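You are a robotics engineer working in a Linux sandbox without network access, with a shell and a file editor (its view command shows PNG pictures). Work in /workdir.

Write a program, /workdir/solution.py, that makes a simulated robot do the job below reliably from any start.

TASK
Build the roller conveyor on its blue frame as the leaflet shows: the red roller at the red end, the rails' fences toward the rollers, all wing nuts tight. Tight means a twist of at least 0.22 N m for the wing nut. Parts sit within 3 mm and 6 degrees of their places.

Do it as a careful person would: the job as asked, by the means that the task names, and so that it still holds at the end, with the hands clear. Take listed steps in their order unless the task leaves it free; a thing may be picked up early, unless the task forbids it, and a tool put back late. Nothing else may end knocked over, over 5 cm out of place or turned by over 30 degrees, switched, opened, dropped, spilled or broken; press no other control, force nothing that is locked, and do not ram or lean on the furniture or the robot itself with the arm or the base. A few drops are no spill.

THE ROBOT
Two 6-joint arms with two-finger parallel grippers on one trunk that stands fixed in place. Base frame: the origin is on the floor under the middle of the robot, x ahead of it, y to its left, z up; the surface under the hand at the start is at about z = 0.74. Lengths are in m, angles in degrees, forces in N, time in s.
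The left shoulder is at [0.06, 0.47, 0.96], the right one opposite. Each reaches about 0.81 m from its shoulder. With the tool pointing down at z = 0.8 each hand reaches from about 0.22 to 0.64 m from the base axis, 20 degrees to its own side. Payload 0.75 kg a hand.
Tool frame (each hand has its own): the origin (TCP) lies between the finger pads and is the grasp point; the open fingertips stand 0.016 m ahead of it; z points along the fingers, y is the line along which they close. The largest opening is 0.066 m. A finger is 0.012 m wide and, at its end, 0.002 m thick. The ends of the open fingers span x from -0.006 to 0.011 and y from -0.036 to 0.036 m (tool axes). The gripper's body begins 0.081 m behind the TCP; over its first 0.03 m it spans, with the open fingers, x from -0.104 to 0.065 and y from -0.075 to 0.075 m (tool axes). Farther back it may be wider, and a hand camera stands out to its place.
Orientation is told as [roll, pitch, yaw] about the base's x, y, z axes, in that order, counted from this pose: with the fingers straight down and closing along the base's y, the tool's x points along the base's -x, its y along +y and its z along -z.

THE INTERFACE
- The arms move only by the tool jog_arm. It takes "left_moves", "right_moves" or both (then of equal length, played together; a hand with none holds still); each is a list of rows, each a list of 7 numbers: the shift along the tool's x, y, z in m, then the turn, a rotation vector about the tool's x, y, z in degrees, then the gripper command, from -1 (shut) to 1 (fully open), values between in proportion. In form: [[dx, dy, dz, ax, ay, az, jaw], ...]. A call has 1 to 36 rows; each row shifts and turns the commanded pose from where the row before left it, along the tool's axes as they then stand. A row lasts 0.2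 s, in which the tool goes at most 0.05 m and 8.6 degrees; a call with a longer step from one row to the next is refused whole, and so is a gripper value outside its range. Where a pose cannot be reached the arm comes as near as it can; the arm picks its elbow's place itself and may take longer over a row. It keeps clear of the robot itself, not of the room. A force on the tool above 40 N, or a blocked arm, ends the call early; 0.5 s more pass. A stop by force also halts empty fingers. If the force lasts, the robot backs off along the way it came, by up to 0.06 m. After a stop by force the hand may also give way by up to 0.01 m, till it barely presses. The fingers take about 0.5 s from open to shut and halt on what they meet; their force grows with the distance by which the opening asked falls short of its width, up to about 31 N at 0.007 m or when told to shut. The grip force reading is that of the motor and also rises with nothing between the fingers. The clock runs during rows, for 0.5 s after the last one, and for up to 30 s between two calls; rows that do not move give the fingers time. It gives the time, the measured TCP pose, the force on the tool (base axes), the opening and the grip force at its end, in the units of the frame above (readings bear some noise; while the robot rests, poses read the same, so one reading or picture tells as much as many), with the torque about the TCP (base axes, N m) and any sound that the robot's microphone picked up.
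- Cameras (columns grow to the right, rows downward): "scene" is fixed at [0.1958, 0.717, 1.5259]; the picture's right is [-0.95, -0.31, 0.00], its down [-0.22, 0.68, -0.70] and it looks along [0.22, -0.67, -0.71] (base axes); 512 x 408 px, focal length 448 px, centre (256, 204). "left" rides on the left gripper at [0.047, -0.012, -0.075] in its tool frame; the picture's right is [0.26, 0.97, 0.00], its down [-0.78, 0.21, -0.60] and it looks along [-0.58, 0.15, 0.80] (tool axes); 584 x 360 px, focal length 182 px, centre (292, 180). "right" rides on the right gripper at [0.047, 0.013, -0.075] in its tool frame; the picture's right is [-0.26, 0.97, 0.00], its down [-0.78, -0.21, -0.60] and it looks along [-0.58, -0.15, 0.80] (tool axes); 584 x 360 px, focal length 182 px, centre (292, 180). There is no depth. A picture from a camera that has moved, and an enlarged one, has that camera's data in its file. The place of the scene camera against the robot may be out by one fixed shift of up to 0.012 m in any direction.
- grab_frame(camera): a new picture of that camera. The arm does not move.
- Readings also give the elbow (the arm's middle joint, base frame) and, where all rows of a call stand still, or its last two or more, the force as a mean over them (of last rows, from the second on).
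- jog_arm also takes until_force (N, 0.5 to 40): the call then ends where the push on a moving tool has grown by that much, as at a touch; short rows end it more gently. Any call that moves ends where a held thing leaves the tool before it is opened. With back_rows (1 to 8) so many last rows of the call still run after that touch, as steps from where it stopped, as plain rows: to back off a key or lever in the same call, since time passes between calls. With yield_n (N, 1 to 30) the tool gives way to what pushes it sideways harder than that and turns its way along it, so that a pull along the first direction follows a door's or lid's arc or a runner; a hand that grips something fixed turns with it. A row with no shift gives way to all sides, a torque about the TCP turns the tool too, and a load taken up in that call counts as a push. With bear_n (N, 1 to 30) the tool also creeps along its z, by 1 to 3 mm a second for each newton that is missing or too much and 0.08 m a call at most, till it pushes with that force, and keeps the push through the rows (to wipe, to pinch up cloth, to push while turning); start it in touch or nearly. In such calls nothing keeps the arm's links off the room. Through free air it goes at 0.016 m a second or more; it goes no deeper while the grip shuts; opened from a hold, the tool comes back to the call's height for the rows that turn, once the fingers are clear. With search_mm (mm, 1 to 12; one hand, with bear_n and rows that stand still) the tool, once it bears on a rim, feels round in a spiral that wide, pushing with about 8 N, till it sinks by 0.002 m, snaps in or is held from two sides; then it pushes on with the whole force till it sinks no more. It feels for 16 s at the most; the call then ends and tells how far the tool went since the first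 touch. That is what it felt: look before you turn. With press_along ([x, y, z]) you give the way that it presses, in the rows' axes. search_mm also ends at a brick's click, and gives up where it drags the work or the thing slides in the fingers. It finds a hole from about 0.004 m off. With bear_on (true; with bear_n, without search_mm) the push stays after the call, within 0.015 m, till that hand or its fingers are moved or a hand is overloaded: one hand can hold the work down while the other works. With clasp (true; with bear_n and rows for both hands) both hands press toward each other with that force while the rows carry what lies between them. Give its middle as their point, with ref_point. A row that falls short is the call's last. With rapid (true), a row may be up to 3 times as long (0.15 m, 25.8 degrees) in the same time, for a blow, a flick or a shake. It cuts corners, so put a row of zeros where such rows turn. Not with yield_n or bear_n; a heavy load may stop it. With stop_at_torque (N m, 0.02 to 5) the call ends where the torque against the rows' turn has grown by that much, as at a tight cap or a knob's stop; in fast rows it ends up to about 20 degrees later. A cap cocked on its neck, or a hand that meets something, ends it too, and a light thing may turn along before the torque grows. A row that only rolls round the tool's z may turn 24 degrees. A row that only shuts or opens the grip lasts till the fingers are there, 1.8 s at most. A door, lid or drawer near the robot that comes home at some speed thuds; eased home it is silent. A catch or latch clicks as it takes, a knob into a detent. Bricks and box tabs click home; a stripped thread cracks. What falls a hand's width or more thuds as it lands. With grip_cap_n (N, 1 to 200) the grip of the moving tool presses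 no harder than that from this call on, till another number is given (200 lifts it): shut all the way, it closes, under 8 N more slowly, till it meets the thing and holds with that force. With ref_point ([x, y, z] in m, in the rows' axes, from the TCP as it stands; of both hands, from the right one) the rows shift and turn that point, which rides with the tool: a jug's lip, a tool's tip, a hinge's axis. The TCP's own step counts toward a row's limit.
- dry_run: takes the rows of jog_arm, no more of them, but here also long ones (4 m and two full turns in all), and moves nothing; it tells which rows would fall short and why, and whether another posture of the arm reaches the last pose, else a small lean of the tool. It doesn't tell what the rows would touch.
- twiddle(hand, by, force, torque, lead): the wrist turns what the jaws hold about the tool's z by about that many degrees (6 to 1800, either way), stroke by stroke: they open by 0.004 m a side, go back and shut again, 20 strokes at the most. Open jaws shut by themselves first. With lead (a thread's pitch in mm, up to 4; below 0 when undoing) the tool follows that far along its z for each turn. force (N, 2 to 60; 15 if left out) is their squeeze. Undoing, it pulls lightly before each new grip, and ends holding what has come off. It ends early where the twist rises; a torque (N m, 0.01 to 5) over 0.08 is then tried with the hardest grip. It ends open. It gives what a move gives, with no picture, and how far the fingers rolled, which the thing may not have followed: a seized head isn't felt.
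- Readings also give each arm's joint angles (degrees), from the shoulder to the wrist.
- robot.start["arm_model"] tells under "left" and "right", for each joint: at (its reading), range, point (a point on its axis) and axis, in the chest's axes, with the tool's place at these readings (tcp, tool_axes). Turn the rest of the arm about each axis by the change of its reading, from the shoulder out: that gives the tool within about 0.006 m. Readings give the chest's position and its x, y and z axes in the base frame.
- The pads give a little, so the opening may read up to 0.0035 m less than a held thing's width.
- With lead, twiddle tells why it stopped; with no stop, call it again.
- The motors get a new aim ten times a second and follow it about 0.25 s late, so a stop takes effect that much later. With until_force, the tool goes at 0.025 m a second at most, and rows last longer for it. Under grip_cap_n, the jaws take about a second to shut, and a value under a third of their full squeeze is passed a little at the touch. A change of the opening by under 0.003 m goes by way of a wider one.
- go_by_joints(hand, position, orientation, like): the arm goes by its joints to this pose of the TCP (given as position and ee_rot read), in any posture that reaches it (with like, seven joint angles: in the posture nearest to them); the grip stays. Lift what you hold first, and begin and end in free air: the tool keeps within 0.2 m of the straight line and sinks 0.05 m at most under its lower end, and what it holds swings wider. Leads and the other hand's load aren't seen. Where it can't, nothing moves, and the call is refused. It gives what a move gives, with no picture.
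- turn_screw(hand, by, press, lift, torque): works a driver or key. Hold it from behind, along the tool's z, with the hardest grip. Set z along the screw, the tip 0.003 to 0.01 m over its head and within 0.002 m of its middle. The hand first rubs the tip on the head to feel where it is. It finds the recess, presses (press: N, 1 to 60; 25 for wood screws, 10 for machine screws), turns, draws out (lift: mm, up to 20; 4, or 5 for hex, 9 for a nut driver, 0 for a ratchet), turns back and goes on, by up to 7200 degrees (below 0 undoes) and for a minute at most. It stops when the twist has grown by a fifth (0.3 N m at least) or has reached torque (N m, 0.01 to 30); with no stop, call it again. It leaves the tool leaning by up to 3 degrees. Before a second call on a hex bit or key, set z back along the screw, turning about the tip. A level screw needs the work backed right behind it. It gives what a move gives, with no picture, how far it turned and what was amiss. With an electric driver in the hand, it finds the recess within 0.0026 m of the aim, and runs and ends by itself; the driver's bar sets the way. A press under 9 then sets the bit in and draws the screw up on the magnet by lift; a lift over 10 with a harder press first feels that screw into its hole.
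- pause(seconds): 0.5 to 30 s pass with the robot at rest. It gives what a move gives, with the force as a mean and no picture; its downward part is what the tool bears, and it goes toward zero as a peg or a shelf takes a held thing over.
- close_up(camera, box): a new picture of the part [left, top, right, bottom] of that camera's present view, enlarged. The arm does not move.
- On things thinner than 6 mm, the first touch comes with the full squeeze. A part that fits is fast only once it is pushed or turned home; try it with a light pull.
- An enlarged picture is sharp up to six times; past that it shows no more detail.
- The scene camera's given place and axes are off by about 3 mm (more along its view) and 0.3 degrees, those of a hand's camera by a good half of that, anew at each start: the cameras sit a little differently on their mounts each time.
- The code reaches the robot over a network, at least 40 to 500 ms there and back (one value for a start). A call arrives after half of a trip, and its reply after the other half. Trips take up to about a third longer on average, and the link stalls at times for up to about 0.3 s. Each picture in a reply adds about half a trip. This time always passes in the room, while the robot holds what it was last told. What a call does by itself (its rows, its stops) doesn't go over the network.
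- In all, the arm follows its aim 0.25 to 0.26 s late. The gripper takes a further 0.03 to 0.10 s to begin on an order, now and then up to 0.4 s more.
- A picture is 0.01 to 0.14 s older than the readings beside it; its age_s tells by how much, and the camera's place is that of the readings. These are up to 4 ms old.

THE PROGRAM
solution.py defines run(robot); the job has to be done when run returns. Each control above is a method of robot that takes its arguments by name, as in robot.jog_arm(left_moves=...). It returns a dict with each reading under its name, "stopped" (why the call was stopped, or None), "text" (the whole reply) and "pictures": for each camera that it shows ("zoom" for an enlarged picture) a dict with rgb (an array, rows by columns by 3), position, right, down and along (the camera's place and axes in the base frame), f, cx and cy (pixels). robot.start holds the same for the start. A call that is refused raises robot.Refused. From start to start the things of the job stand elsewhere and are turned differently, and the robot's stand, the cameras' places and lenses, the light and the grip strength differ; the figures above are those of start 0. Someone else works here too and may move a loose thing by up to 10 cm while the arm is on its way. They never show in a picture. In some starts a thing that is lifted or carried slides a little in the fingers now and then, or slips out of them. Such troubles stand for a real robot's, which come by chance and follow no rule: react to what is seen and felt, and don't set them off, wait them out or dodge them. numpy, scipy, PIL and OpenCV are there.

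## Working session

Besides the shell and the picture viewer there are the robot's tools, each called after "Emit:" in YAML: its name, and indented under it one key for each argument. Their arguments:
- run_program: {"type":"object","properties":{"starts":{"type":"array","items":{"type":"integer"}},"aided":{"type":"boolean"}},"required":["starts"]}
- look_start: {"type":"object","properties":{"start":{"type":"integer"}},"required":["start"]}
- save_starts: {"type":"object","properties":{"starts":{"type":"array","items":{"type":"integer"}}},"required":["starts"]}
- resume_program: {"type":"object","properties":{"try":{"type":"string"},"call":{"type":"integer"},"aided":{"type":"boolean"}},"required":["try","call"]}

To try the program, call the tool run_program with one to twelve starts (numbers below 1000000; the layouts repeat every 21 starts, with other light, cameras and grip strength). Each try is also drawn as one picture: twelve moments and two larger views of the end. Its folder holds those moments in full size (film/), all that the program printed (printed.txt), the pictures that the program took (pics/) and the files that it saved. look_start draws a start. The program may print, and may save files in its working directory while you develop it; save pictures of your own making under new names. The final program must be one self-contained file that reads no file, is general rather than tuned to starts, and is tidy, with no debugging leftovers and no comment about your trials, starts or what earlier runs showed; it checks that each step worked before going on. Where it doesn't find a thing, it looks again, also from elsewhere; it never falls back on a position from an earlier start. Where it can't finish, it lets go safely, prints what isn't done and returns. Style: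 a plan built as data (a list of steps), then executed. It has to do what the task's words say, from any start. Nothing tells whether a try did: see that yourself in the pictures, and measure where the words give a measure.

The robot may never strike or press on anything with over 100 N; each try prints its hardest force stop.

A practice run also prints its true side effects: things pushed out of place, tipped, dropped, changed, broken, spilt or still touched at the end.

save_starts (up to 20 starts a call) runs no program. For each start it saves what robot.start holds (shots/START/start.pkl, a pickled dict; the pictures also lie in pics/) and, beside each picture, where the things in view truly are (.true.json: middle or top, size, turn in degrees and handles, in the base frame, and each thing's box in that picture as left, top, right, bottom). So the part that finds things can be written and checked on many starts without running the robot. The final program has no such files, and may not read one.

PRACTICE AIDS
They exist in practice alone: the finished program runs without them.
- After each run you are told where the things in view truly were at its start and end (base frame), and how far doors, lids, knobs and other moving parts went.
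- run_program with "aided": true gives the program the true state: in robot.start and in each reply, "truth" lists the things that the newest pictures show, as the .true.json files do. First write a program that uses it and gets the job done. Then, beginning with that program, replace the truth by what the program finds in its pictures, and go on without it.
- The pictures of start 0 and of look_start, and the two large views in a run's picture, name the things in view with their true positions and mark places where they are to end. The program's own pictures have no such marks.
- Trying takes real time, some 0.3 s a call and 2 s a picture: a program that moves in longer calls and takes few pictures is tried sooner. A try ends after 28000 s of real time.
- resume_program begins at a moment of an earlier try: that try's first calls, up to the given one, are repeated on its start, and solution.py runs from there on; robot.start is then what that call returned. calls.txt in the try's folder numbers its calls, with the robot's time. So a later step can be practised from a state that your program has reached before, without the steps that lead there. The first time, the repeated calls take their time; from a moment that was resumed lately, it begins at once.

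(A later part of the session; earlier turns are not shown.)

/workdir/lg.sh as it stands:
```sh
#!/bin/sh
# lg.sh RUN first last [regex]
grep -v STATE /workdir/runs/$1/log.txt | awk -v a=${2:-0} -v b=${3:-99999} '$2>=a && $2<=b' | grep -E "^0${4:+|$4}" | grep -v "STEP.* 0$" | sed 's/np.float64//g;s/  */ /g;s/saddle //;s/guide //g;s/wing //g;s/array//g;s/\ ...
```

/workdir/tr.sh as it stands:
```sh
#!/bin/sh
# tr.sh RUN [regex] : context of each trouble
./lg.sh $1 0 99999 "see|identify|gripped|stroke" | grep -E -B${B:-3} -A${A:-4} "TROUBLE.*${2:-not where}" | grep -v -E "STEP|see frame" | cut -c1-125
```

```bash
cd /workdir; wc -l src/*; grep -n 'identify\|survey\|hunch' runs/032_start110/log.txt | cut -c1-220 | head -120
```

```text
  228 src/a_geometry.py
   88 src/b_parts.py
   75 src/c_belief.py
  210 src/d_arm.py
  195 src/e_vision.py
  269 src/f_bench.py
  175 src/g_moves.py
  183 src/h_plan.py
  282 src/i_hands.py
  218 src/j_job.py
 1923 total
12:1 14 25s   identify red roller [453. 213.  35.] up [0. 0. 1.] [0.74 0.76 0.76] sh 0.86 other 0 6
14:1 15 25s   identify steel roller [ 702. -114.   35.] up [0. 0. 1.] [0.22 0.24 0.25] sh 1.00 other 0 6
16:1 16 25s   identify steel roller [678.   3.  35.] up [0. 0. 1.] [0.2  0.21 0.21] sh 1.00 other 0 6
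18:1 17 25s   identify steel roller [ 447. -333.   35.] up [0. 0. 1.] [0.19 0.21 0.22] sh 0.89 other 0 6
20:1 18 25s   identify steel roller [ 675. -144.   35.] up [0. 0. 1.] [0.1 0.1 0.1] sh 0.98 other 0 6
22:1 19 25s   identify steel roller [ 495. -282.   35.] up [0. 0. 1.] [0.18 0.21 0.21] sh 1.00 other 0 6
24:1 20 25s   identify saddle bush [ 522. -294.    0.] up [0. 0. 1.] [0.9  0.91 0.91] sh 1.00 other 0.35 24
26:1 21 25s   identify saddle bush [ 450. -396.    0.] up [0. 0. 1.] [0.36 0.52 0.92] sh 1.00 other 0.36 24
28:1 22 25s   identify saddle bush [ 525. -246.    0.] up [0. 0. 1.] [0.76 0.77 0.78] sh 1.00 other 0.34 24
30:1 23 25s   identify saddle bush [ 435. -342.    0.] up [0. 0. 1.] [0.43 0.49 0.86] sh 1.00 other 0.43 24
32:1 24 25s   identify wing nut [ 475.   -314.51    0.  ] up [0. 0. 1.] [0.5  0.59 0.84] sh 1.00 other 0.26 24
34:1 25 25s   identify saddle bush [ 630. -384.    0.] up [0. 0. 1.] [0.83 0.84 0.85] sh 1.00 other 0.35 24
36:1 26 25s   identify saddle bush [ 444. -363.    0.] up [0. 0. 1.] [0.3  0.33 0.93] sh 0.73 other 0.30 24
38:1 27 25s   identify saddle bush [534. 228.   0.] up [0. 0. 1.] [0.37 0.37 0.4 ] sh 1.00 other 0.35 24
40:1 28 25s   identify saddle bush [ 399. -252.    0.] up [0. 0. 1.] [0.84 0.96 0.96] sh 0.73 other 0.30 24
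42:1 29 25s   identify saddle bush [ 618. -363.    0.] up [0. 0. 1.] [0.45 0.49 0.5 ] sh 0.48 other 0.26 24
44:1 30 25s   identify saddle bush [ 432. -318.    0.] up [0. 0. 1.] [0.45 0.63 0.95] sh 0.71 other 0.30 24
46:1 31 25s   identify wing nut [ 726.99 -177.88    0.  ] up [0. 0. 1.] [0.34 0.35 0.37] sh 1.00 other 0.20 24
48:1 32 25s   identify saddle bush [402. 240.   0.] up [0. 0. 1.] [0.38 0.55 0.6 ] sh 0.83 other 0.38 24
50:1 33 25s   identify saddle bush [ 519. -267.    0.] up [0. 0. 1.] [0.76 0.76 0.77] sh 0.83 other 0.37 24
53:1 36 47s   identify guide rail [297. -27.   0.] up [0. 0. 1.] [0.88 0.88 0.88] sh 1.00 other 0 6
55:1 37 47s   identify guide rail [369. -51.   0.] up [0. 0. 1.] [0.91 0.91 0.91] sh 0.93 other 0 6
59:1 38 47s   identify steel roller [ 399. -456.   35.] up [0. 0. 1.] [0.08 0.1  0.1 ] sh 1.00 other 0 6
61:1 39 47s   identify steel roller [246. 150.  35.] up [0. 0. 1.] [0.09 0.09 0.09] sh 0.65 other 0 6
63:1 40 47s   identify steel roller [ 285. -423.   35.] up [0. 0. 1.] [0.04 0.04 0.04] sh 0.97 other 0 6
65:1 41 47s   identify steel roller [243.  57.  35.] up [0. 0. 1.] [0.09 0.09 0.09] sh 0.66 other 0 6
67:1 42 47s   identify steel roller [ 330. -423.   35.] up [0. 0. 1.] [0.02 0.02 0.03] sh 1.00 other 0 6
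69:1 43 47s   identify wing nut [ 391.42 -395.91    0.  ] up [0. 0. 1.] [0.5  0.81 0.82] sh 1.00 other 0.25 24
71:1 44 47s   identify saddle bush [ 339. -318.    0.] up [0. 0. 1.] [0.97 0.97 0.98] sh 1.00 other 0.43 24
73:1 45 47s   identify saddle bush [ 288. -285.    0.] up [0. 0. 1.] [0.38 0.9  0.91] sh 1.00 other 0.36 24
75:1 46 47s   identify wing nut [ 336.81 -298.82    0.  ] up [0. 0. 1.] [0.37 0.38 0.47] sh 0.30 other 0.38 24
77:1 47 47s   identify wing nut [ 667.51 -241.18    0.  ] up [0. 0. 1.] [0.78 0.85 0.86] sh 1.00 other 0.29 24
79:1 48 47s   identify saddle bush [ 495. -468.    0.] up [0. 0. 1.] [0.31 0.31 0.33] sh 1.00 other 0.22 24
81:1 49 47s   identify saddle bush [ 438. -468.    0.] up [0. 0. 1.] [0.18 0.19 0.19] sh 1.00 other 0.09 24
84:1 52 66s   identify steel roller [ 225. -315.   35.] up [0. 0. 1.] [0.07 0.07 0.07] sh 1.00 other 0 6
86:1 53 66s   identify steel roller [ 228. -144.   35.] up [0. 0. 1.] [0.08 0.09 0.09] sh 1.00 other 0 6
88:1 54 66s   identify steel roller [ 510. -486.   35.] up [0. 0. 1.] [0.18 0.2  0.2 ] sh 1.00 other 0 6
90:1 55 66s   identify steel roller [ 366. -486.   35.] up [0. 0. 1.] [0.15 0.18 0.18] sh 1.00 other 0 6
92:1 56 66s   identify steel roller [ 225. -405.   35.] up [0. 0. 1.] [0.07 0.09 0.11] sh 0.94 other 0 6
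94:1 57 66s   identify saddle bush [ 402. -477.    0.] up [0. 0. 1.] [0.25 0.27 0.3 ] sh 1.00 other 0.23 24
96:1 58 66s   identify saddle bush [ 477. -477.    0.] up [0. 0. 1.] [0.28 0.3  0.34] sh 1.00 other 0.28 24
98:1 59 66s   identify saddle bush [ 306. -474.    0.] up [0. 0. 1.] [0.24 0.25 0.25] sh 1.00 other 0.24 24
101:1 62 78s   identify steel roller [ 225. -396.   35.] up [0. 0. 1.] [0.19 0.19 0.19] sh 0.90 other 0 6
103:1 63 78s   identify steel roller [ 279. -525.   35.] up [0. 0. 1.] [0.05 0.05 0.05] sh 0.79 other 0 6
105:1 64 78s   identify steel roller [ 234. -477.   35.] up [0. 0. 1.] [0.11 0.13 0.14] sh 0.72 other 0 6
107:1 65 78s   identify steel roller [ 309. -549.   35.] up [0. 0. 1.] [0.1  0.1  0.14] sh 0.93 other 0 6
109:1 66 78s   identify steel roller [ 261. -393.   35.] up [0. 0. 1.] [0.11 0.12 0.13] sh 0.98 other 0 6
111:1 67 78s   identify wing nut [ 273.43 -489.63    0.  ] up [0. 0. 1.] [0.11 0.12 0.13] sh 1.00 other 0.10 24
113:1 68 78s   identify wing nut [ 309.85 -492.66    0.  ] up [0. 0. 1.] [0.11 0.12 0.12] sh 1.00 other 0.07 24
115:1 69 78s   identify saddle bush [ 234. -444.    0.] up [0. 0. 1.] [0.27 0.29 0.32] sh 1.00 other 0.13 24
118:1 72 91s   identify steel roller [ 489. -477.   35.] up [0. 0. 1.] [0.06 0.06 0.07] sh 0.95 other 0 6
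120:1 73 91s   identify steel roller [ 714. -204.   35.] up [0. 0. 1.] [0.14 0.16 0.17] sh 1.00 other 0 6
122:1 74 91s   identify steel roller [ 426. -501.   35.] up [0. 0. 1.] [0.07 0.07 0.08] sh 0.89 other 0 6
124:1 75 91s   identify steel roller [ 465. -507.   35.] up [0. 0. 1.] [0.07 0.07 0.07] sh 0.97 other 0 6
126:1 76 91s   identify steel roller [ 744. -465.   35.] up [0. 0. 1.] [0.12 0.12 0.15] sh 0.74 other 0 6
128:1 77 91s   identify wing nut [ 777.92 -402.62    0.  ] up [0. 0. 1.] [0.7  0.86 0.86] sh 1.00 other 0.32 24
133:1 80 99s   identify steel roller [ 669. -480.   35.] up [0. 0. 1.] [0.17 0.17 0.18] sh 0.87 other 0 6
135:1 81 99s   identify steel roller [ 582. -489.   35.] up [0. 0. 1.] [0.06 0.06 0.08] sh 0.87 other 0 6
137:1 82 99s   identify steel roller [ 654. -513.   35.] up [0. 0. 1.] [0.14 0.14 0.14] sh 1.00 other 0 6
139:1 83 99s   identify steel roller [ 612. -513.   35.] up [0. 0. 1.] [0.08 0.09 0.09] sh 1.00 other 0 6
141:1 84 99s   identify steel roller [ 690. -516.   35.] up [0. 0. 1.] [0.07 0.08 0.08] sh 1.00 other 0 6
144:1 87 108s   identify steel roller [ 705. -108.   35.] up [0. 0. 1.] [0.16 0.16 0.17] sh 0.82 other 0 6
146:1 88 108s   identify steel roller [687. -18.  35.] up [0. 0. 1.] [0.4 0.4 0.4] sh 0.96 other 0 6
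148:1 89 108s   identify steel roller [ 684. -174.   35.] up [0. 0. 1.] [0.16 0.16 0.16] sh 0.95 other 0 6
150:1 90 108s   identify steel roller [669.  72.  35.] up [0. 0. 1.] [0.27 0.32 0.32] sh 0.74 other 0 6
152:1 91 108s   identify steel roller [669. -99.  35.] up [0. 0. 1.] [0.06 0.08 0.11] sh 1.00 other 0 6
162:1 105 140s   identify steel roller [672.  72.  35.] up [0. 0. 1.] [0.45 0.46 0.46] sh 0.96 other 0 6
164:1 106 140s   identify steel roller [690.  -9.  35.] up [0. 0. 1.] [0.2  0.23 0.24] sh 1.00 other 0 6
166:1 107 140s   identify steel roller [705. 120.  35.] up [0. 0. 1.] [0.16 0.16 0.16] sh 1.00 other 0 6
168:1 108 140s   identify steel roller [720.  15.  35.] up [0. 0. 1.] [0.22 0.3  0.31] sh 1.00 other 0 6
170:1 109 140s   identify steel roller [522. 264.  35.] up [0. 0. 1.] [0.91 0.91 0.91] sh 0.96 other 0 6
173:1 112 148s   identify steel roller [381. 279.  35.] up [0. 0. 1.] [0.88 0.88 0.88] sh 1.00 other 0 6
175:1 113 148s   identify steel roller [354. 432.  35.] up [0. 0. 1.] [0.23 0.23 0.23] sh 0.90 other 0 6
177:1 114 148s   identify steel roller [645. 147.  35.] up [0. 0. 1.] [0.26 0.3  0.38] sh 0.97 other 0 6
179:1 115 148s   identify steel roller [321. 441.  35.] up [0. 0. 1.] [0.18 0.19 0.19] sh 1.00 other 0 6
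182:1 118 156s   identify steel roller [219. 324.  35.] up [0. 0. 1.] [0.09 0.09 0.09] sh 1.00 other 0 6
185:1 121 161s   identify steel roller [234. 492.  35.] up [0. 0. 1.] [0.09 0.11 0.14] sh 0.88 other 0 6
188:1 124 167s   identify steel roller [711. 210.  35.] up [0. 0. 1.] [0.32 0.32 0.32] sh 0.94 other 0 6
190:1 125 167s   identify steel roller [759. 228.  35.] up [0. 0. 1.] [0.17 0.18 0.18] sh 0.93 other 0 6
192:1 126 167s   identify steel roller [639. 255.  35.] up [0. 0. 1.] [0.15 0.16 0.19] sh 0.96 other 0 6
195:1 129 173s   identify steel roller [663. 159.  35.] up [0. 0. 1.] [0.31 0.32 0.32] sh 1.00 other 0 6
197:1 130 173s   identify steel roller [630. 228.  35.] up [0. 0. 1.] [0.21 0.23 0.23] sh 1.00 other 0 6
199:1 131 173s   identify steel roller [705. 210.  35.] up [0. 0. 1.] [0.3  0.32 0.34] sh 0.76 other 0 6
202:1 134 180s   identify steel roller [666. 150.  35.] up [0. 0. 1.] [0.27 0.27 0.28] sh 0.93 other 0 6
204:1 135 180s   identify steel roller [690.  27.  35.] up [0. 0. 1.] [0.22 0.28 0.39] sh 0.86 other 0 6
206:1 136 180s   identify steel roller [726.  24.  35.] up [0. 0. 1.] [0.12 0.12 0.12] sh 1.00 other 0 6
209:1 139 186s   identify steel roller [679.7  153.83  20.  ] up [0. 0. 1.] [0.29 0.29 0.36] sh 0.96 other 0 12
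211:1 140 186s   identify steel roller [654.  78.  35.] up [0. 0. 1.] [0.23 0.24 0.24] sh 1.00 other 0 12
213:1 141 186s   identify steel roller [684.  63.  35.] up [0. 0. 1.] [0.32 0.32 0.35] sh 0.96 other 0 12
216:1 144 203s   identify steel roller [666. 156.  35.] up [0. 0. 1.] [0.27 0.27 0.27] sh 1.00 other 0 12
218:1 145 203s   identify steel roller [545.37 115.84  20.  ] up [0. 0. 1.] [0.38 0.38 0.41] sh 0.55 other 0 36
220:1 146 203s   identify steel roller [681.  66.  35.] up [0. 0. 1.] [0.34 0.34 0.46] sh 0.96 other 0 12
223:1 149 220s   identify steel roller [555.69  23.07  90.  ] up [0. 0. 1.] [0.25 0.27 0.27] sh 1.00 other 0 36
225:1 150 220s   identify steel roller [675.  78.  35.] up [0. 0. 1.] [0.28 0.29 0.32] sh 0.91 other 0 12
227:1 151 220s   identify steel roller [535.94  55.65  56.2 ] up [-0.12  0.03  0.99] [0.41 0.41 0.41] sh 0.70 other 0 36
230:1 154 238s   identify steel roller [761.76  38.19  20.  ] up [0. 0. 1.] [0.21 0.21 0.23] sh 1.00 other 0 12
232:1 155 238s   identify steel roller [780.83 104.93  20.  ] up [0. 0. 1.] [0.21 0.21 0.22] sh 1.00 other 0 12
234:1 156 238s   identify steel roller [882.51 162.13  20.  ] up [0. 0. 1.] [0.14 0.15 0.15] sh 1.00 other 0 12
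236:1 160 257s   identify steel roller [507.6  -61.99  49.4 ] up [ 0. -0.  1.] [0.07 0.1  0.15] sh 0.94 other 0 1
239:1 162 257s   identify steel roller [544.12   7.93  75.  ] up [0. 0. 1.] [0.35 0.35 0.36] sh 0.92 other 0 36
241:1 163 257s   identify steel roller [424.07  66.7   90.  ] up [0. 0. 1.] [0.28 0.28 0.28] sh 0.97 other 0 36
243:1 164 257s   identify steel roller [591.95 -93.67  22.77] up [-0.06 -0.06  1.  ] [0.49 0.5  0.51] sh 0.36 other 0 36
246:1 168 282s   identify steel roller [ 221.09 -261.43   20.  ] up [0. 0. 1.] [0.1 0.1 0.1] sh 1.00 other 0 12
248:1 169 282s   identify steel roller [ 222.88 -172.55   36.65] up [ 0.07 -0.01  1.  ] [0.08 0.1  0.1 ] sh 0.77 other 0 12
250:1 170 282s   identify steel roller [ 223.95 -359.3    20.14] up [-0.06 -0.    1.  ] [0.07 0.08 0.08] sh 1.00 other 0 12
253:1 173 296s   identify steel roller [ 354. -474.   35.] up [0. 0. 1.] [0.12 0.12 0.12] sh 1.00 other 0 12
255:1 174 296s   identify steel roller [ 517.8  -479.42   20.  ] up [0. 0. 1.] [0.13 0.13 0.13] sh 1.00 other 0 12
257:1 175 296s   identify steel roller [ 438.46 -463.55   20.  ] up [0. 0. 1.] [0.09 0.09 0.09] sh 1.00 other 0 12
260:1 178 311s   identify steel roller [ 351. -513.   35.] up [0. 0. 1.] [0.08 0.08 0.08] sh 1.00 other 0 12
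262:1 179 311s   identify steel roller [ 385.41 -533.77   20.  ] up [0. 0. 1.] [0.14 0.17 0.25] sh 0.95 other 0 12
264:1 180 311s   identify steel roller [ 363.18 -467.06   20.  ] up [0. 0. 1.] [0.14 0.14 0.16] sh 1.00 other 0 12
267:1 183 328s   identify steel roller [590.1  -81.96  20.  ] up [0. 0. 1.] [0.39 0.41 0.41] sh 0.56 other 0 36
269:1 184 328s   identify steel roller [ 409.04 -466.32   20.  ] up [0. 0. 1.] [0.06 0.06 0.06] sh 1.00 other 0 12
271:1 185 328s   identify steel roller [ 648. -459.   35.] up [0. 0. 1.] [0.24 0.24 0.24] sh 0.86 other 0 12
274:1 188 342s   identify steel roller [ 747. -168.   35.] up [0. 0. 1.] [0.24 0.26 0.26] sh 1.00 other 0 12
276:1 189 342s   identify steel roller [ 615. -465.   35.] up [0. 0. 1.] [0.23 0.23 0.23] sh 0.93 other 0 12
278:1 190 342s   identify steel roller [ 765. -462.   35.] up [0. 0. 1.] [0.24 0.24 0.24] sh 0.83 other 0 12
281:1 193 357s   identify steel roller [ 721.67 -113.08   20.  ] up [0. 0. 1.] [0.21 0.21 0.22] sh 1.00 other 0 12
283:1 194 357s   identify steel roller [687. -15.  35.] up [0. 0. 1.] [0.39 0.39 0.39] sh 1.00 other 0 12
285:1 195 357s   identify steel roller [ 755.47 -158.25   20.63] up [ 0.14 -0.    0.99] [0.26 0.26 0.26] sh 1.00 other 0 12
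```

```bash
cd /workdir; cat src/f_*.py
```

```text
# ---------------------------------------------------------------- the bench as the cameras show it

CELL, MAP_CORNER, MAP_SIZE = 3.0, np.array([120.0, -660.0]), (250, 540)
MAP_POINTS = np.dstack(np.meshgrid(*map(np.arange, MAP_SIZE))) * CELL + MAP_CORNER
GAZE = unit(np.array([-0.2, 0.0, 1.0]))
SURE_FIT, GOOD_FIT, FAIR_FIT = 0.75, 0.63, 0.52
PLAIN_VIEW = {False: 0.7, True: 0.4}
Trial = namedtuple("Trial", "score seen kind T spread")


def on_table(shift, turn):
    """The spread of a pose that is unsure only along the table."""
    return shift, shift, 0.1, 0.1, 0.1, turn


FRAME_DOUBTS = on_table(0.7, 0.25), on_table(4, 2)
PART_DOUBTS = (1.2, 1.2, 0.5, 0, 0, 1), (3, 3, 2, 2, 2, 4)


def footprint(bodies, grown=0.0):
    """The table map's cells under these shapes."""
    return fill(np.zeros(MAP_SIZE[::-1], np.uint8),
                [(apply(T, solid)[:, :2] - MAP_CORNER) / CELL for shape, T in bodies for solid in shape.solids],
                grown / CELL)


def matches(colour, wood, shape, turns, count):
    """The best places and turns for a shape on the map: its colour must lie under it and wood around it."""
    half = int((shape.radius + 25) / CELL)
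    scores = []
    for turn in turns:
        outlines = [apply(turn, solid)[:, :2] / CELL + half for solid in shape.solids]
        core, near, far = (fill(np.zeros((2 * half + 1,) * 2, np.float32), outlines, grown) for grown in (0, 3, 6))
        scores.append(cv2.filter2D(colour, -1, core / core.sum())
                      * cv2.filter2D(wood, -1, (far - near) / (far - near).sum()))
    best, which = np.max(scores, 0), np.argmax(scores, 0)
    for _ in range(count):
        cell = np.unravel_index(best.argmax(), best.shape)
        if best[cell] < 0.2:
            return
        T = pose(*MAP_POINTS[cell]) @ turns[which[cell]]
        LOG(2, 'match', T[:2, 3], best[cell])  #DEV
        best *= 1 - footprint([(shape, T)], 12)
        yield T


class Thing(Node):
    """A part of the kit. Its parent is the hand that holds it, or the frame once it is fitted."""

    def __init__(self, belief, kind):
        super().__init__(belief, shape=kind.shape)
        self.kind, self.known = kind, False
        self.origin = self.hold = None

    def hand_over(self, parent, ideal, free, spread):
        """Fixes the thing to another parent at the ideal pose; along and about the free axes it stays as it is."""
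        T = inv(parent.world()) @ self.world() if parent else self.world()
        placed = pose(turn=Rotation.from_matrix(T[:3, :3] @ ideal[:3, :3].T).as_rotvec() * free[3:]) @ ideal
        placed[:3, 3] = ideal[:3, 3] + (T - ideal)[:3, 3] * free[:3]
        self.put(parent, placed, spread)


class Bench:
    """Knows the arms, the things and the bare table, and keeps that up to date from pictures."""

    def __init__(self, robot):
        self.robot, self.belief = robot, Belief()
        self.arms = [Arm(robot, self.belief, name) for name in ("right", "left")]
        self.fingers = [finger for arm in self.arms for finger in arm.fingers]
        self.things = [Thing(self.belief, kind) for kind in KIT]
        self.frame, self.probe = self.things[0], Node(self.belief)
        self.assembly, self.hunches = {}, {}
        self.table, self.cradle, self.leaflet = footprint([]), footprint([]), np.zeros((0, 3))

    def known(self, *but):
        return [thing for thing in self.things if thing.known and thing not in but]

    def occupant(self, seat):
        return next((thing for thing in self.known() if thing.kind is seat.kind and thing.parent is self.frame
                     and norm(thing.T[:2, 3] - seat.T[:2, 3]) < 10), None)

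    def nearest_seat(self, kind, T):
        """The pose in the frame's axes of the place for this kind that is most like T."""
        return min((seat.T @ twin for seat in SEATS if seat.kind is kind for twin in kind.twins),
                   key=lambda seat: norm(between(self.frame.T @ seat, T) * [1, 1, 1, 100, 100, 100]))

    def confirm_seat(self, thing):
        """Tells whether a part sits in one of its places, and if so counts it as part of the frame."""
        seat = self.nearest_seat(thing.kind, thing.world())
        if not seated(thing.kind, inv(self.frame.T) @ thing.world(), seat):
            return False
        thing.hand_over(self.frame, seat, np.r_[UP, UP] * (thing.kind is NUT), 0.5)
        return True

    def snap(self, arm, points=None, margin=8.0):
        """A picture from the hand's camera, enlarged as far as these points allow."""
        view = arm.whole_view
        if points is not None:
            points = apply(inv(arm.camera.world()), points)
            points = points[view.shows(points)]
        if points is not None and len(points):
            pixels, border = view.pixels(points), margin * view.f / points[:, 2:]
            low, high = (pixels - border).min(0), (pixels + border).max(0)
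            size = view.size * max(1 / 6, *(high - low) / view.size)
            if size[0] < 0.85 * view.size[0]:
                corner = np.clip((low + high - size) / 2, 0, view.size - size)
                reply = self.robot.close_up(camera=arm.name, box=np.r_[corner, corner + size].tolist())
                return Picture(reply["pictures"]["zoom"])
        return Picture(self.robot.grab_frame(camera=arm.name)["pictures"][arm.name])

    def in_view(self, arm, nodes):
        back = inv(arm.camera.world())
        return [(node.shape, back @ node.world()) for node in nodes]

    def blockers(self, arm, *but):
        return self.in_view(arm, [node for node in self.fingers + self.known() if node not in but])

    def track(self, arm, picture, node, expected, cov, tries):
        """Fits a node's shape to the picture. The frame is sought together with its bushes and rails."""
        shape, parts = node.shape, tuple(thing for thing in self.known()
                                         if thing.parent is node and thing.shape in (BUSH.shape, RAIL.shape))
        if parts:
            if parts not in self.assembly:
                self.assembly = {parts: Shape(shape.solids + [apply(part.T, solid) for part in parts
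                                                              for solid in part.shape.solids], 4, rounding=0.3)}
            shape = self.assembly[parts]
        seen = picture.track(shape, expected, cov, self.blockers(arm, node, *parts), 0.78, tries)
        SEEN(self, arm, node, expected, cov, seen)  #DEV
        return seen

    def sight(self, arm, picture, node, tries=4, share=0.03):
        """Finds a node in the picture near where it is believed to be, and learns from it."""
        expected, _, cov = self.belief.predict(arm.camera, node)
        seen = self.track(arm, picture, node, expected, cov, tries)
        if seen.quality < FAIR_FIT or seen.share < share:
            return False
        self.belief.update(arm.camera, node, seen.T, seen.information)
        return True

    def look(self, arm, node, *doubts):
        """Takes a close picture of a node and seeks it there, with each of these further doubts in turn."""
        picture = self.snap(arm, apply(node.world(), node.shape.points))
        for doubt in doubts or (FRAME_DOUBTS if node is self.frame else PART_DOUBTS):
            node.loosen(doubt)
            if self.sight(arm, picture, node, 4 + int(2 * np.max(doubt))):
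                return True
        return False

    def look_at_end(self, arm, rail):
        """Seen along its length, a rail looks alike wherever it has slid to; only a close picture of its end tells."""
        index = arm.whole_view.outline(rail.shape, inv(arm.camera.world()) @ rail.world(), self.blockers(arm, rail))[0]
        points = rail.shape.points[index]
        end = max((points[side * points[:, 0] > STUD_Y - 15] for side in BOTH), key=len)
        self.belief.blur(rail, variances((3, 0, 0, 0, 0, 0)))
        return len(end) < 30 or self.sight(arm, self.snap(arm, apply(rail.world(), end)), rail)

    def overhead(self, arm, picture, image, height):
        """An image laid out on the table map, as if all that it shows were at that height."""
        camera = arm.camera.world()
        places = np.dstack([MAP_POINTS, np.full(self.table.shape, height)])
        points = apply(inv(camera), places)
        steep = unit(camera[:3, 3] - places)[..., 2] > 0.6
        return sample(np.float32(image), picture.pixels(points)) * (picture.shows(points) & steep)

    def discover_frame(self, arm):
        """Seeks the frame in a new picture. If that fails, it returns where on the table any blue shows."""
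        picture, last = self.snap(arm), self.frame.T
        colours = picture.colours()
        blue, red, wood = (self.overhead(arm, picture, colours[name], 35) for name in ("blue", "red", "wood"))
        paint = blue + red + self.overhead(arm, picture, colours["yellow"], FRAME_TOP) * any(map(self.occupant, RAIL_SEATS))
        turns = [rz(yaw * DEG) for yaw in range(-90, 90, 4)]
        for T in matches(cv2.dilate(np.minimum(paint, 1), np.ones((3, 3))), 0.5 + wood / 2, FRAME.shape, turns, 2):
            redness = (red - blue) * footprint([(FRAME.shape, T)], 9)
            if (redness * ((MAP_POINTS - T[:2, 3]) @ T[:2, 1])).sum() > 0:
                T = T @ rz(np.pi)
            self.frame.put(None, T, on_table(30, 8))
            expected, _, cov = self.belief.predict(arm.camera, self.frame)
            cov = np.linalg.inv(np.linalg.inv(cov) + np.linalg.inv(variances((5, 5, 20, 6, 6, 2))))
            seen = self.track(arm, picture, self.frame, expected, cov, 10)
            if seen.quality > GOOD_FIT and seen.share > 0.5:
                self.belief.update(arm.camera, self.frame, seen.T, seen.information)
                self.frame.known = True
                return None
        self.frame.put(None, last, on_table(10, 3))
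        return np.median(MAP_POINTS[blue > 0.5], 0) if (blue > 0.5).sum() > 50 else None

    def missing(self, kind):
        return [thing for thing in self.things if thing.kind is kind and not thing.known]

    def identify(self, arm, guesses, askew=False):
        """Looks closely at one place and takes the best of these (kind, pose) guesses, if it fits well. One that
        nearly fits is kept as a hunch."""
        picture = self.snap(arm, np.vstack([apply(T, kind.shape.outposts) for kind, T in guesses]), 15)
        blockers, trials = self.blockers(arm), []
        for kind, T in guesses:
            self.probe.put(None, T, on_table(6, 8))
            expected, _, cov = self.belief.predict(arm.camera, self.probe)
            seen = picture.track(kind.shape, expected, cov, blockers, 1, 1)
            trials.append(Trial(seen.quality, seen, kind, T, on_table(20, 30)))
        for trial in sorted(trials, key=lambda trial: trial.score)[-3 - 4 * askew:]:
            shape = trial.kind.shape
            for turn in [rz(np.pi)] * (trial.kind is RAIL) + [pose()]:
                seen = picture.track(shape, trial.seen.T @ turn, variances((2, 2, 1, 1, 1, 3)), blockers, 0.85, 6)
                trials.append(trial._replace(score=seen.quality, seen=seen, T=trial.T @ turn))
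            if askew:
                spread = (4, 4, 4) + (min(12, 15 / shape.radius / DEG),) * 3
                seen = picture.track(shape, seen.T, variances(spread), blockers, 0.85, 8)
                trials.append(Trial(seen.quality - 0.1, seen, trial.kind, arm.camera.world() @ seen.T, spread))
        best = max(trials, key=lambda trial: trial.score * (trial.seen.share > 0.25))
        ray = unit(apply(best.seen.T, best.kind.shape.middle))
        new = all(norm(np.cross(ray, apply(T, shape.middle))) > 14 for shape, T in self.in_view(arm, self.known(self.frame)))
        LOG(1, 'identify', best.kind.name, best.T[:3, 3], 'up', best.T[2, :3], np.array(sorted(t.score for t in trials)[-3:]), 'sh', best.seen.share, 'other', max([t.score for t in trials if t.kind is not best.kind or abs(t.T[2, :3] @ best.T[2, :3]) < .8] + [0]), len(guesses))  #DEV
        NOTE('fit', tag='identify ' + best.kind.name, kind=best.kind.name, T=best.seen.T, quality=best.score, blockers=blockers)  #DEV
        score, share = (SURE_FIT, PLAIN_VIEW[False]) if best.kind is RAIL else (GOOD_FIT, PLAIN_VIEW[askew])
        if new and best.score > score and best.seen.share > share and self.missing(best.kind):
            thing = self.missing(best.kind)[0]
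            thing.put(None, best.T, best.spread)
            self.belief.update(arm.camera, thing, best.seen.T, best.seen.information)
            thing.T = raised(thing.T, max(0, -apply(thing.T, thing.shape.corners)[:, 2].min()))
            thing.known = True
            self.confirm_seat(thing)
        elif new and best.score > 0.45 and best.seen.share > PLAIN_VIEW[True]:
            self.hunches.setdefault(best.kind.name, []).append(best)

    def search(self, arm, askew=False):
        """Takes a picture, identifies the things that are still missing and returns where it shows bare table.

        With `askew` these may lie any way up, and on or against other things.
        """
        picture = self.snap(arm)
        self.sight(arm, picture, self.frame, tries=1, share=0.3)
        colours = picture.colours()
        open_view = 1 - picture.silhouette(self.in_view(arm, arm.fingers), 4)
        explained = picture.silhouette(self.in_view(arm, self.known()), 4)
        for alike in ((RAIL,), (RED_ROLLER,), (STEEL_ROLLER,), (BUSH, NUT)):
            first, wanted = alike[0], sum(len(self.missing(kind)) for kind in alike)
            if not wanted:
                continue
            similar = [thing for thing in self.known() if thing.kind.colour == first.colour or not askew]
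            unexplained = colours[first.colour] * open_view * (1 - picture.silhouette(self.in_view(arm, similar), 4))
            height = apply(first.rests[0], first.shape.middle)[2]
            ground = open_view * np.maximum(colours["wood"], askew * explained * (1 - unexplained))
            colour, ground, visible = (self.overhead(arm, picture, image, height)
                                       for image in (unexplained, ground, open_view))
            if first is RAIL:
                colour, ground = colour - 0.2 * ground, ground + 1 - visible
            turns = [pose()] if first is BUSH else [rz(yaw * DEG) for yaw in range(0, 180, 4)]
            for T in matches(colour, ground, first.shape, turns, wanted + 2):
                share = arm.whole_view.outline(first.shape, inv(arm.camera.world()) @ T @ first.rests[0],
                                               self.blockers(arm))[2]
                if any(map(self.missing, alike)) and share > PLAIN_VIEW[askew]:
                    self.identify(arm, self.guesses(arm, alike, raised(T, height), askew), askew)
        return self.overhead(arm, picture, colours["wood"] * open_view, 0) > 0.5

    def guesses(self, arm, alike, middle, askew):
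        """The ways in which a part may lie if its middle shows at that point."""
        eye = arm.camera.world()[:3, 3]
        ray = middle[:3, 3] - eye
        over_frame = (abs(apply(inv(self.frame.T), middle[:3, 3])[:2]) < (FRAME_HALF_X + 30, FRAME_HALF_Y + 30)).all()
        found = []
        for kind, lift in product(alike, (0, 27, 55) if askew and over_frame else [0]):
            for rest in kind.rests if askew else kind.rests[:1]:
                small = range(0, 180, 15) if abs(rest[2, 2]) > 0.99 else range(0, 360, 20)
                for yaw in small if kind.shape.radius < 50 else (-3, 0, 3, 177, 180, 183):
                    T = rz(yaw * DEG + between(pose(), middle)[5]) @ raised(rest, lift)
                    x, y, z = apply(T, kind.shape.middle)
                    found.append((kind, pose(*(eye + ray * (z - eye[2]) / ray[2])[:2] - (x, y)) @ T))
        return found
```

```bash
cd /workdir; cat src/g_*.py; sed -n 140,176p runs/032_start110/log.txt | cut -c1-200; ls runs/032_start110; cat runs/032_start110/printed.txt | head; ./tr.sh 032_start110 roller
```

```text
# ---------------------------------------------------------------- getting about

TRUNK_FRONT, TRUNK_TOP = 175.0, 98.0
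SURVEY = ((490, 40), (330, 120), (300, 430), (300, 680), (500, 330), (660, 300), (640, 40))
CLOSE_VIEWS = ((0, 240, 0), (0, 240, 80), (-50, 300, 10), (0, 340, -70), (0, 200, -30))
CALIBRATION = (((490, 40), 340, 0), ((470, 70), 260, -60), ((470, 30), 270, 50))


class Scout(Bench):
    """Moves the arms over the bench and looks around with them."""

    def __init__(self, robot):
        super().__init__(robot)
        self.out, self.home, self.random = list(self.arms), None, np.random.default_rng(0)

    def load(self, arm):
        """The corners of the hand and of what it holds, in tool axes."""
        carried = [node for node in arm.fingers + self.known() if node.parent is arm.tool]
        return np.vstack([PALM.corners] + [apply(node.T, node.shape.corners) for node in carried])

    def travel(self, arm, goal, jaw=None):
        """Takes the tool to a pose: up, across above everything, and down. The other arm makes way first."""
        for other in self.out:
            if other is not arm:
                self.withdraw(other)
        self.out = [arm]
        self.cross(arm, goal, jaw)

    def withdraw(self, arm):
        self.cross(arm, chain(arm.shoulder, np.array([10 * arm.side, -25, 115, 0, 90, 0]) * DEG)[0])

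    def cross(self, arm, goal, jaw=None):
        load, start = self.load(arm), arm.tool.world()
        level = 15 + max([STUD_TOP] + [apply(thing.world(), thing.shape.corners)[:, 2].max()
                                       for thing in self.known() if thing.parent is not arm.tool])

        def aloft(T):
            return raised(T, max(0, level - apply(T, load)[:, 2].min()))

        def upright(A, B):
            count = int(np.ceil(abs(B[2, 3] - A[2, 3]) / 20))
            return [arm.solve(A + (B - A) * (k + 1) / count) for k in range(count)]

        path = upright(start, aloft(start))
        if path and jaw is not None and jaw != arm.jaw:
            arm.glide(path)
            path = []
        first, last = arm.solve(aloft(start)), arm.solve(aloft(goal))
        count = int(max(norm(goal[:3, 3] - start[:3, 3]) / 60, norm(last - first) / (12 * DEG))) + 1
        for q in np.linspace(first, last, count + 1)[1:-1]:
            T = aloft(chain(arm.shoulder, q)[0])
            intrusion = TRUNK_FRONT + 15 - apply(T, load[len(PALM.corners):])[:, 0].min()
            path.append(arm.solve(pose(x=max(0, intrusion)) @ T))
        laden = any(thing.parent is arm.tool for thing in self.known())
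        arm.glide(path + [last] + upright(aloft(goal), goal), jaw, 20 if laden else 40)

    def nearest_arm(self, place):
        return min(self.arms, key=lambda arm: norm(arm.shoulder[:2] - place) - 150 * (arm in self.out))

    def view(self, arm, place, distance=340, yaw=0, jaw=WIDEST):
        """Points the clear part of a hand's camera at a place on the table."""
        outward = unit(np.r_[place - arm.shoulder[:2], 0])
        tool = rz((yaw - 15) * arm.side * DEG) @ ry(np.pi) @ pose(*-(arm.camera.T[:3, 3] + distance * GAZE))
        poses = np.array([pose(*place, turn=np.cross(outward, UP) * lean * DEG) @ tool for lean in range(0, 50, 5)])
        strain = arm.strain(poses)
        if np.isfinite(strain.min()):
            self.travel(arm, poses[strain.argmin()], jaw)

    def seek_frame(self, arm, place, distance, yaw):
        """Looks for the frame at a place and, failing that, straight at any blue that showed from there."""
        self.view(arm, place, distance, yaw)
        glimpse = self.discover_frame(arm)
        if glimpse is not None:
            self.view(arm, glimpse, distance, yaw)
            self.discover_frame(arm)
        return self.frame.known

    def calibrate(self, arm):
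        """Learns the camera's mount from the fingers, and the joints' offsets from several views of the frame."""
        views = 0
        for (x, y), distance, yaw in CALIBRATION + tuple((place, 340, 0) for place in SURVEY):
            place = np.array([x, y * arm.side], float)
            if self.frame.known:
                self.view(arm, (place + 2 * self.frame.T[:2, 3]) / 3, distance, yaw)
                views += self.sight(arm, self.snap(arm), self.frame, 12, 0.3)
            else:
                views += self.seek_frame(arm, place, distance, yaw)
            if views == len(CALIBRATION):
                break
        else:
            self.frame.known = False
            raise Trouble("the frame is not found")
        for width in (14, 45):
            arm.grip(width)
            picture = self.snap(arm, np.vstack([apply(finger.world(), finger.shape.points) for finger in arm.fingers]), 1)
            for finger in arm.fingers:
                self.sight(arm, picture, finger)

    def survey(self):
        """Finds the frame and all parts."""
        for arm in self.arms:
            self.calibrate(arm)
            for x, y in SURVEY:
                self.view(arm, np.array([x, y * arm.side]))
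                self.table |= self.search(arm)
        self.find_all(self.things)
        self.home = self.frame.T[:3, 3]
        self.chart()

    def overview(self, arm):
        """Sees from above where the frame has got to."""
        self.view(arm, self.frame.T[:2, 3], 300)
        self.frame.known = self.look(arm, self.frame, on_table(4, 2), on_table(15, 5))

    def find_all(self, things):
        for thing in things:
            while not thing.known:
                self.find(thing)

    def lookouts(self, thing):
        """Where to look for a thing: from several sides at the place where it was last and at the best hunch, and
        all over the bench."""
        def around(T):
            return [(T[:2, 3] + (shift, 0), distance, yaw) for shift, distance, yaw in CLOSE_VIEWS]

        def unclaimed(hunch):
            return all(norm((other.world() - hunch.T)[:2, 3]) > 20 for other in self.known())

        if thing.world()[:2, 3].any():
            self.hunches.clear()
            yield from around(thing.world())
        for yaw in (30, -50):
            hunches = list(filter(unclaimed, self.hunches.pop(thing.kind.name, [])))
            if hunches:
                yield from around(max(hunches, key=lambda hunch: hunch.score).T)
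            for side, (x, y) in product(BOTH, SURVEY):
                yield (x, y * side) + self.random.uniform(-40, 40, 2), 300, yaw

    def find(self, thing):
        missing = len(self.missing(thing.kind))
        for place, distance, yaw in self.lookouts(thing):
            arm = self.nearest_arm(place)
            if thing is self.frame:
                self.seek_frame(arm, place, distance + 40, yaw)
            else:
                self.view(arm, place, distance, yaw)
                self.search_seats(arm, thing.kind, place)
                self.search(arm, askew=True)
            if len(self.missing(thing.kind)) < missing:
                return
        raise NotFound(f"a {thing.kind.name} is not found")

    def search_seats(self, arm, kind, place):
        """Looks whether a missing part has landed in one of its places near here."""
        turns = [pose(z=z) @ rz(yaw * DEG) for z in (0, 5, 10) for yaw in range(0, 180, 15)] if kind is NUT else [pose()]
        for seat in SEATS:
            T = self.frame.T @ seat.T
            if seat.kind is kind and self.missing(kind) and not self.occupant(seat) and norm(T[:2, 3] - place) < 40:
                self.identify(arm, [(kind, T @ turn) for turn in turns], askew=True)

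    def chart(self):
        """Completes the map: the table goes on under the parts, the rollers' cradle is no table, and the leaflet
        rises where the table ends behind the frame."""
        hull = fill(footprint([]), [np.argwhere(self.table)[:, ::-1]])
        self.table |= hull & footprint([(thing.shape, thing.T) for thing in self.known()], 18)
        x, y = np.moveaxis(MAP_POINTS - self.frame.T[:2, 3], -1, 0)
        covered = (cv2.blur(np.float32(self.table), (15, 15)) < 0.5) & (x > FRAME_HALF_X + 20) & (abs(y) < 350)
        depth = np.cumsum(covered, axis=1) * CELL
        self.leaflet = np.dstack([MAP_POINTS, 1.5 * depth - 20])[::5, ::3][(covered & (depth < 180))[::5, ::3]]
        self.table &= abs(y) < 380
        rollers = [apply(thing.T, box(about(0, 58), about(0, 40), [0]))
                   for thing in self.known() if thing.shape is RED_ROLLER.shape]
        if rollers:
            self.cradle = fill(footprint([]), [(np.vstack(rollers)[:, :2] - MAP_CORNER) / CELL])
2 83 99s     match [ 690. -516.] 0.23
1 84 99s   identify steel roller [ 690. -516.   35.] up [0. 0. 1.] [0.07 0.08 0.08] sh 1.00 other 0 6
1 86 108s   see frame q 0.81 sh 0.49 chi 0 [ 0.4 -0.2  0.1] [-0.  -0.1  0. ]
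2 86 108s     match [ 705. -108.] 0.43
1 87 108s   identify steel roller [ 705. -108.   35.] up [0. 0. 1.] [0.16 0.16 0.17] sh 0.82 other 0 6
2 87 108s     match [687. -18.] 0.36
1 88 108s   identify steel roller [687. -18.  35.] up [0. 0. 1.] [0.4 0.4 0.4] sh 0.96 other 0 6
2 88 108s     match [ 684. -174.] 0.24
1 89 108s   identify steel roller [ 684. -174.   35.] up [0. 0. 1.] [0.16 0.16 0.16] sh 0.95 other 0 6
2 89 108s     match [669.  72.] 0.23
1 90 108s   identify steel roller [669.  72.  35.] up [0. 0. 1.] [0.27 0.32 0.32] sh 0.74 other 0 6
2 90 108s     match [669. -99.] 0.22
1 91 108s   identify steel roller [669. -99.  35.] up [0. 0. 1.] [0.06 0.08 0.11] sh 1.00 other 0 6
1 94 123s   see frame q 0.86 sh 0.81 chi 5 [-4.3 -7.   4.4] [-2.3 -0.4  0.8]
1 96 127s   see frame q 0.81 sh 0.64 chi 3 [-2.3 -1.3 -0.2] [ 0.3 -0.1  0. ]
1 98 133s   see frame q 0.82 sh 0.69 chi 1 [ 0.5  0.1 -0.1] [-0.  -0.2 -0. ]
1 100 135s   see f0 q 0.96 sh 1.00 chi 1 [-0.2  0.2 -1.2] [ 0.  0. -0.]
1 100 135s   see f1 q 0.90 sh 1.00 chi 5 [-0.4 -0.5  0.6] [-0.   0.   0.1]
1 102 136s   see f0 q 0.97 sh 1.00 chi 3 [-0.4  0.4  0.8] [ 0.   0.  -0.1]
1 102 136s   see f1 q 0.89 sh 1.00 chi 2 [-0.3 -0.2  0.7] [-0.  0.  0.]
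1 104 140s   see frame q 0.87 sh 0.80 chi 0 [-0.1 -0.4  0.2] [-0.1 -0.  -0. ]
2 104 140s     match [672.  72.] 0.49
1 105 140s   identify steel roller [672.  72.  35.] up [0. 0. 1.] [0.45 0.46 0.46] sh 0.96 other 0 6
2 105 140s     match [690.  -9.] 0.43
1 106 140s   identify steel roller [690.  -9.  35.] up [0. 0. 1.] [0.2  0.23 0.24] sh 1.00 other 0 6
2 106 140s     match [705. 120.] 0.33
1 107 140s   identify steel roller [705. 120.  35.] up [0. 0. 1.] [0.16 0.16 0.16] sh 1.00 other 0 6
2 107 140s     match [720.  15.] 0.32
1 108 140s   identify steel roller [720.  15.  35.] up [0. 0. 1.] [0.22 0.3  0.31] sh 1.00 other 0 6
2 108 140s     match [522. 264.] 0.25
1 109 140s   identify steel roller [522. 264.  35.] up [0. 0. 1.] [0.91 0.91 0.91] sh 0.96 other 0 6
1 111 148s   see frame q 0.81 sh 0.49 chi 2 [-1.  -0.8 -0.6] [-0.   0.1 -0.1]
2 111 148s     match [381. 279.] 0.30
1 112 148s   identify steel roller [381. 279.  35.] up [0. 0. 1.] [0.88 0.88 0.88] sh 1.00 other 0 6
2 112 148s     match [354. 432.] 0.30
1 113 148s   identify steel roller [354. 432.  35.] up [0. 0. 1.] [0.23 0.23 0.23] sh 0.90 other 0 6
2 113 148s     match [645. 147.] 0.29
calls.pkl
calls.txt
film
film.png
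log.txt
pics
printed.txt
solution.py
state_end.pkl
Trying to find the frame and the parts: a steel roller is not found.
Trying to find the frame and the parts: a steel roller is not found.
gave up at 0 find the frame and the parts
cpu 883 s, 195 MB
327 781s identify steel roller [672 78 35] up [0 0 1] [0.35 0.36 0.4 ] sh 0.79 other 0 12
328 781s identify steel roller [584.36 53.4 45.14] up [-0.02 -0.06 1 ] [0.35 0.35 0.35] sh 0.74 other 0 36
329 781s identify steel roller [641.01 20.11 20 ] up [0 0 1] [0.15 0.16 0.17] sh 0.85 other 0 12
329 781s TROUBLE a steel roller is not found
--
602 1464s identify steel roller [690.8 69.73 20 ] up [0 0 1] [0.41 0.41 0.41] sh 0.82 other 0 12
603 1464s identify steel roller [563.23 27.39 75 ] up [0 0 1] [0.38 0.41 0.41] sh 0.92 other 0 36
604 1464s identify steel roller [633 30 35] up [0 0 1] [0.13 0.14 0.14] sh 0.81 other 0 12
604 1464s TROUBLE a steel roller is not found
```

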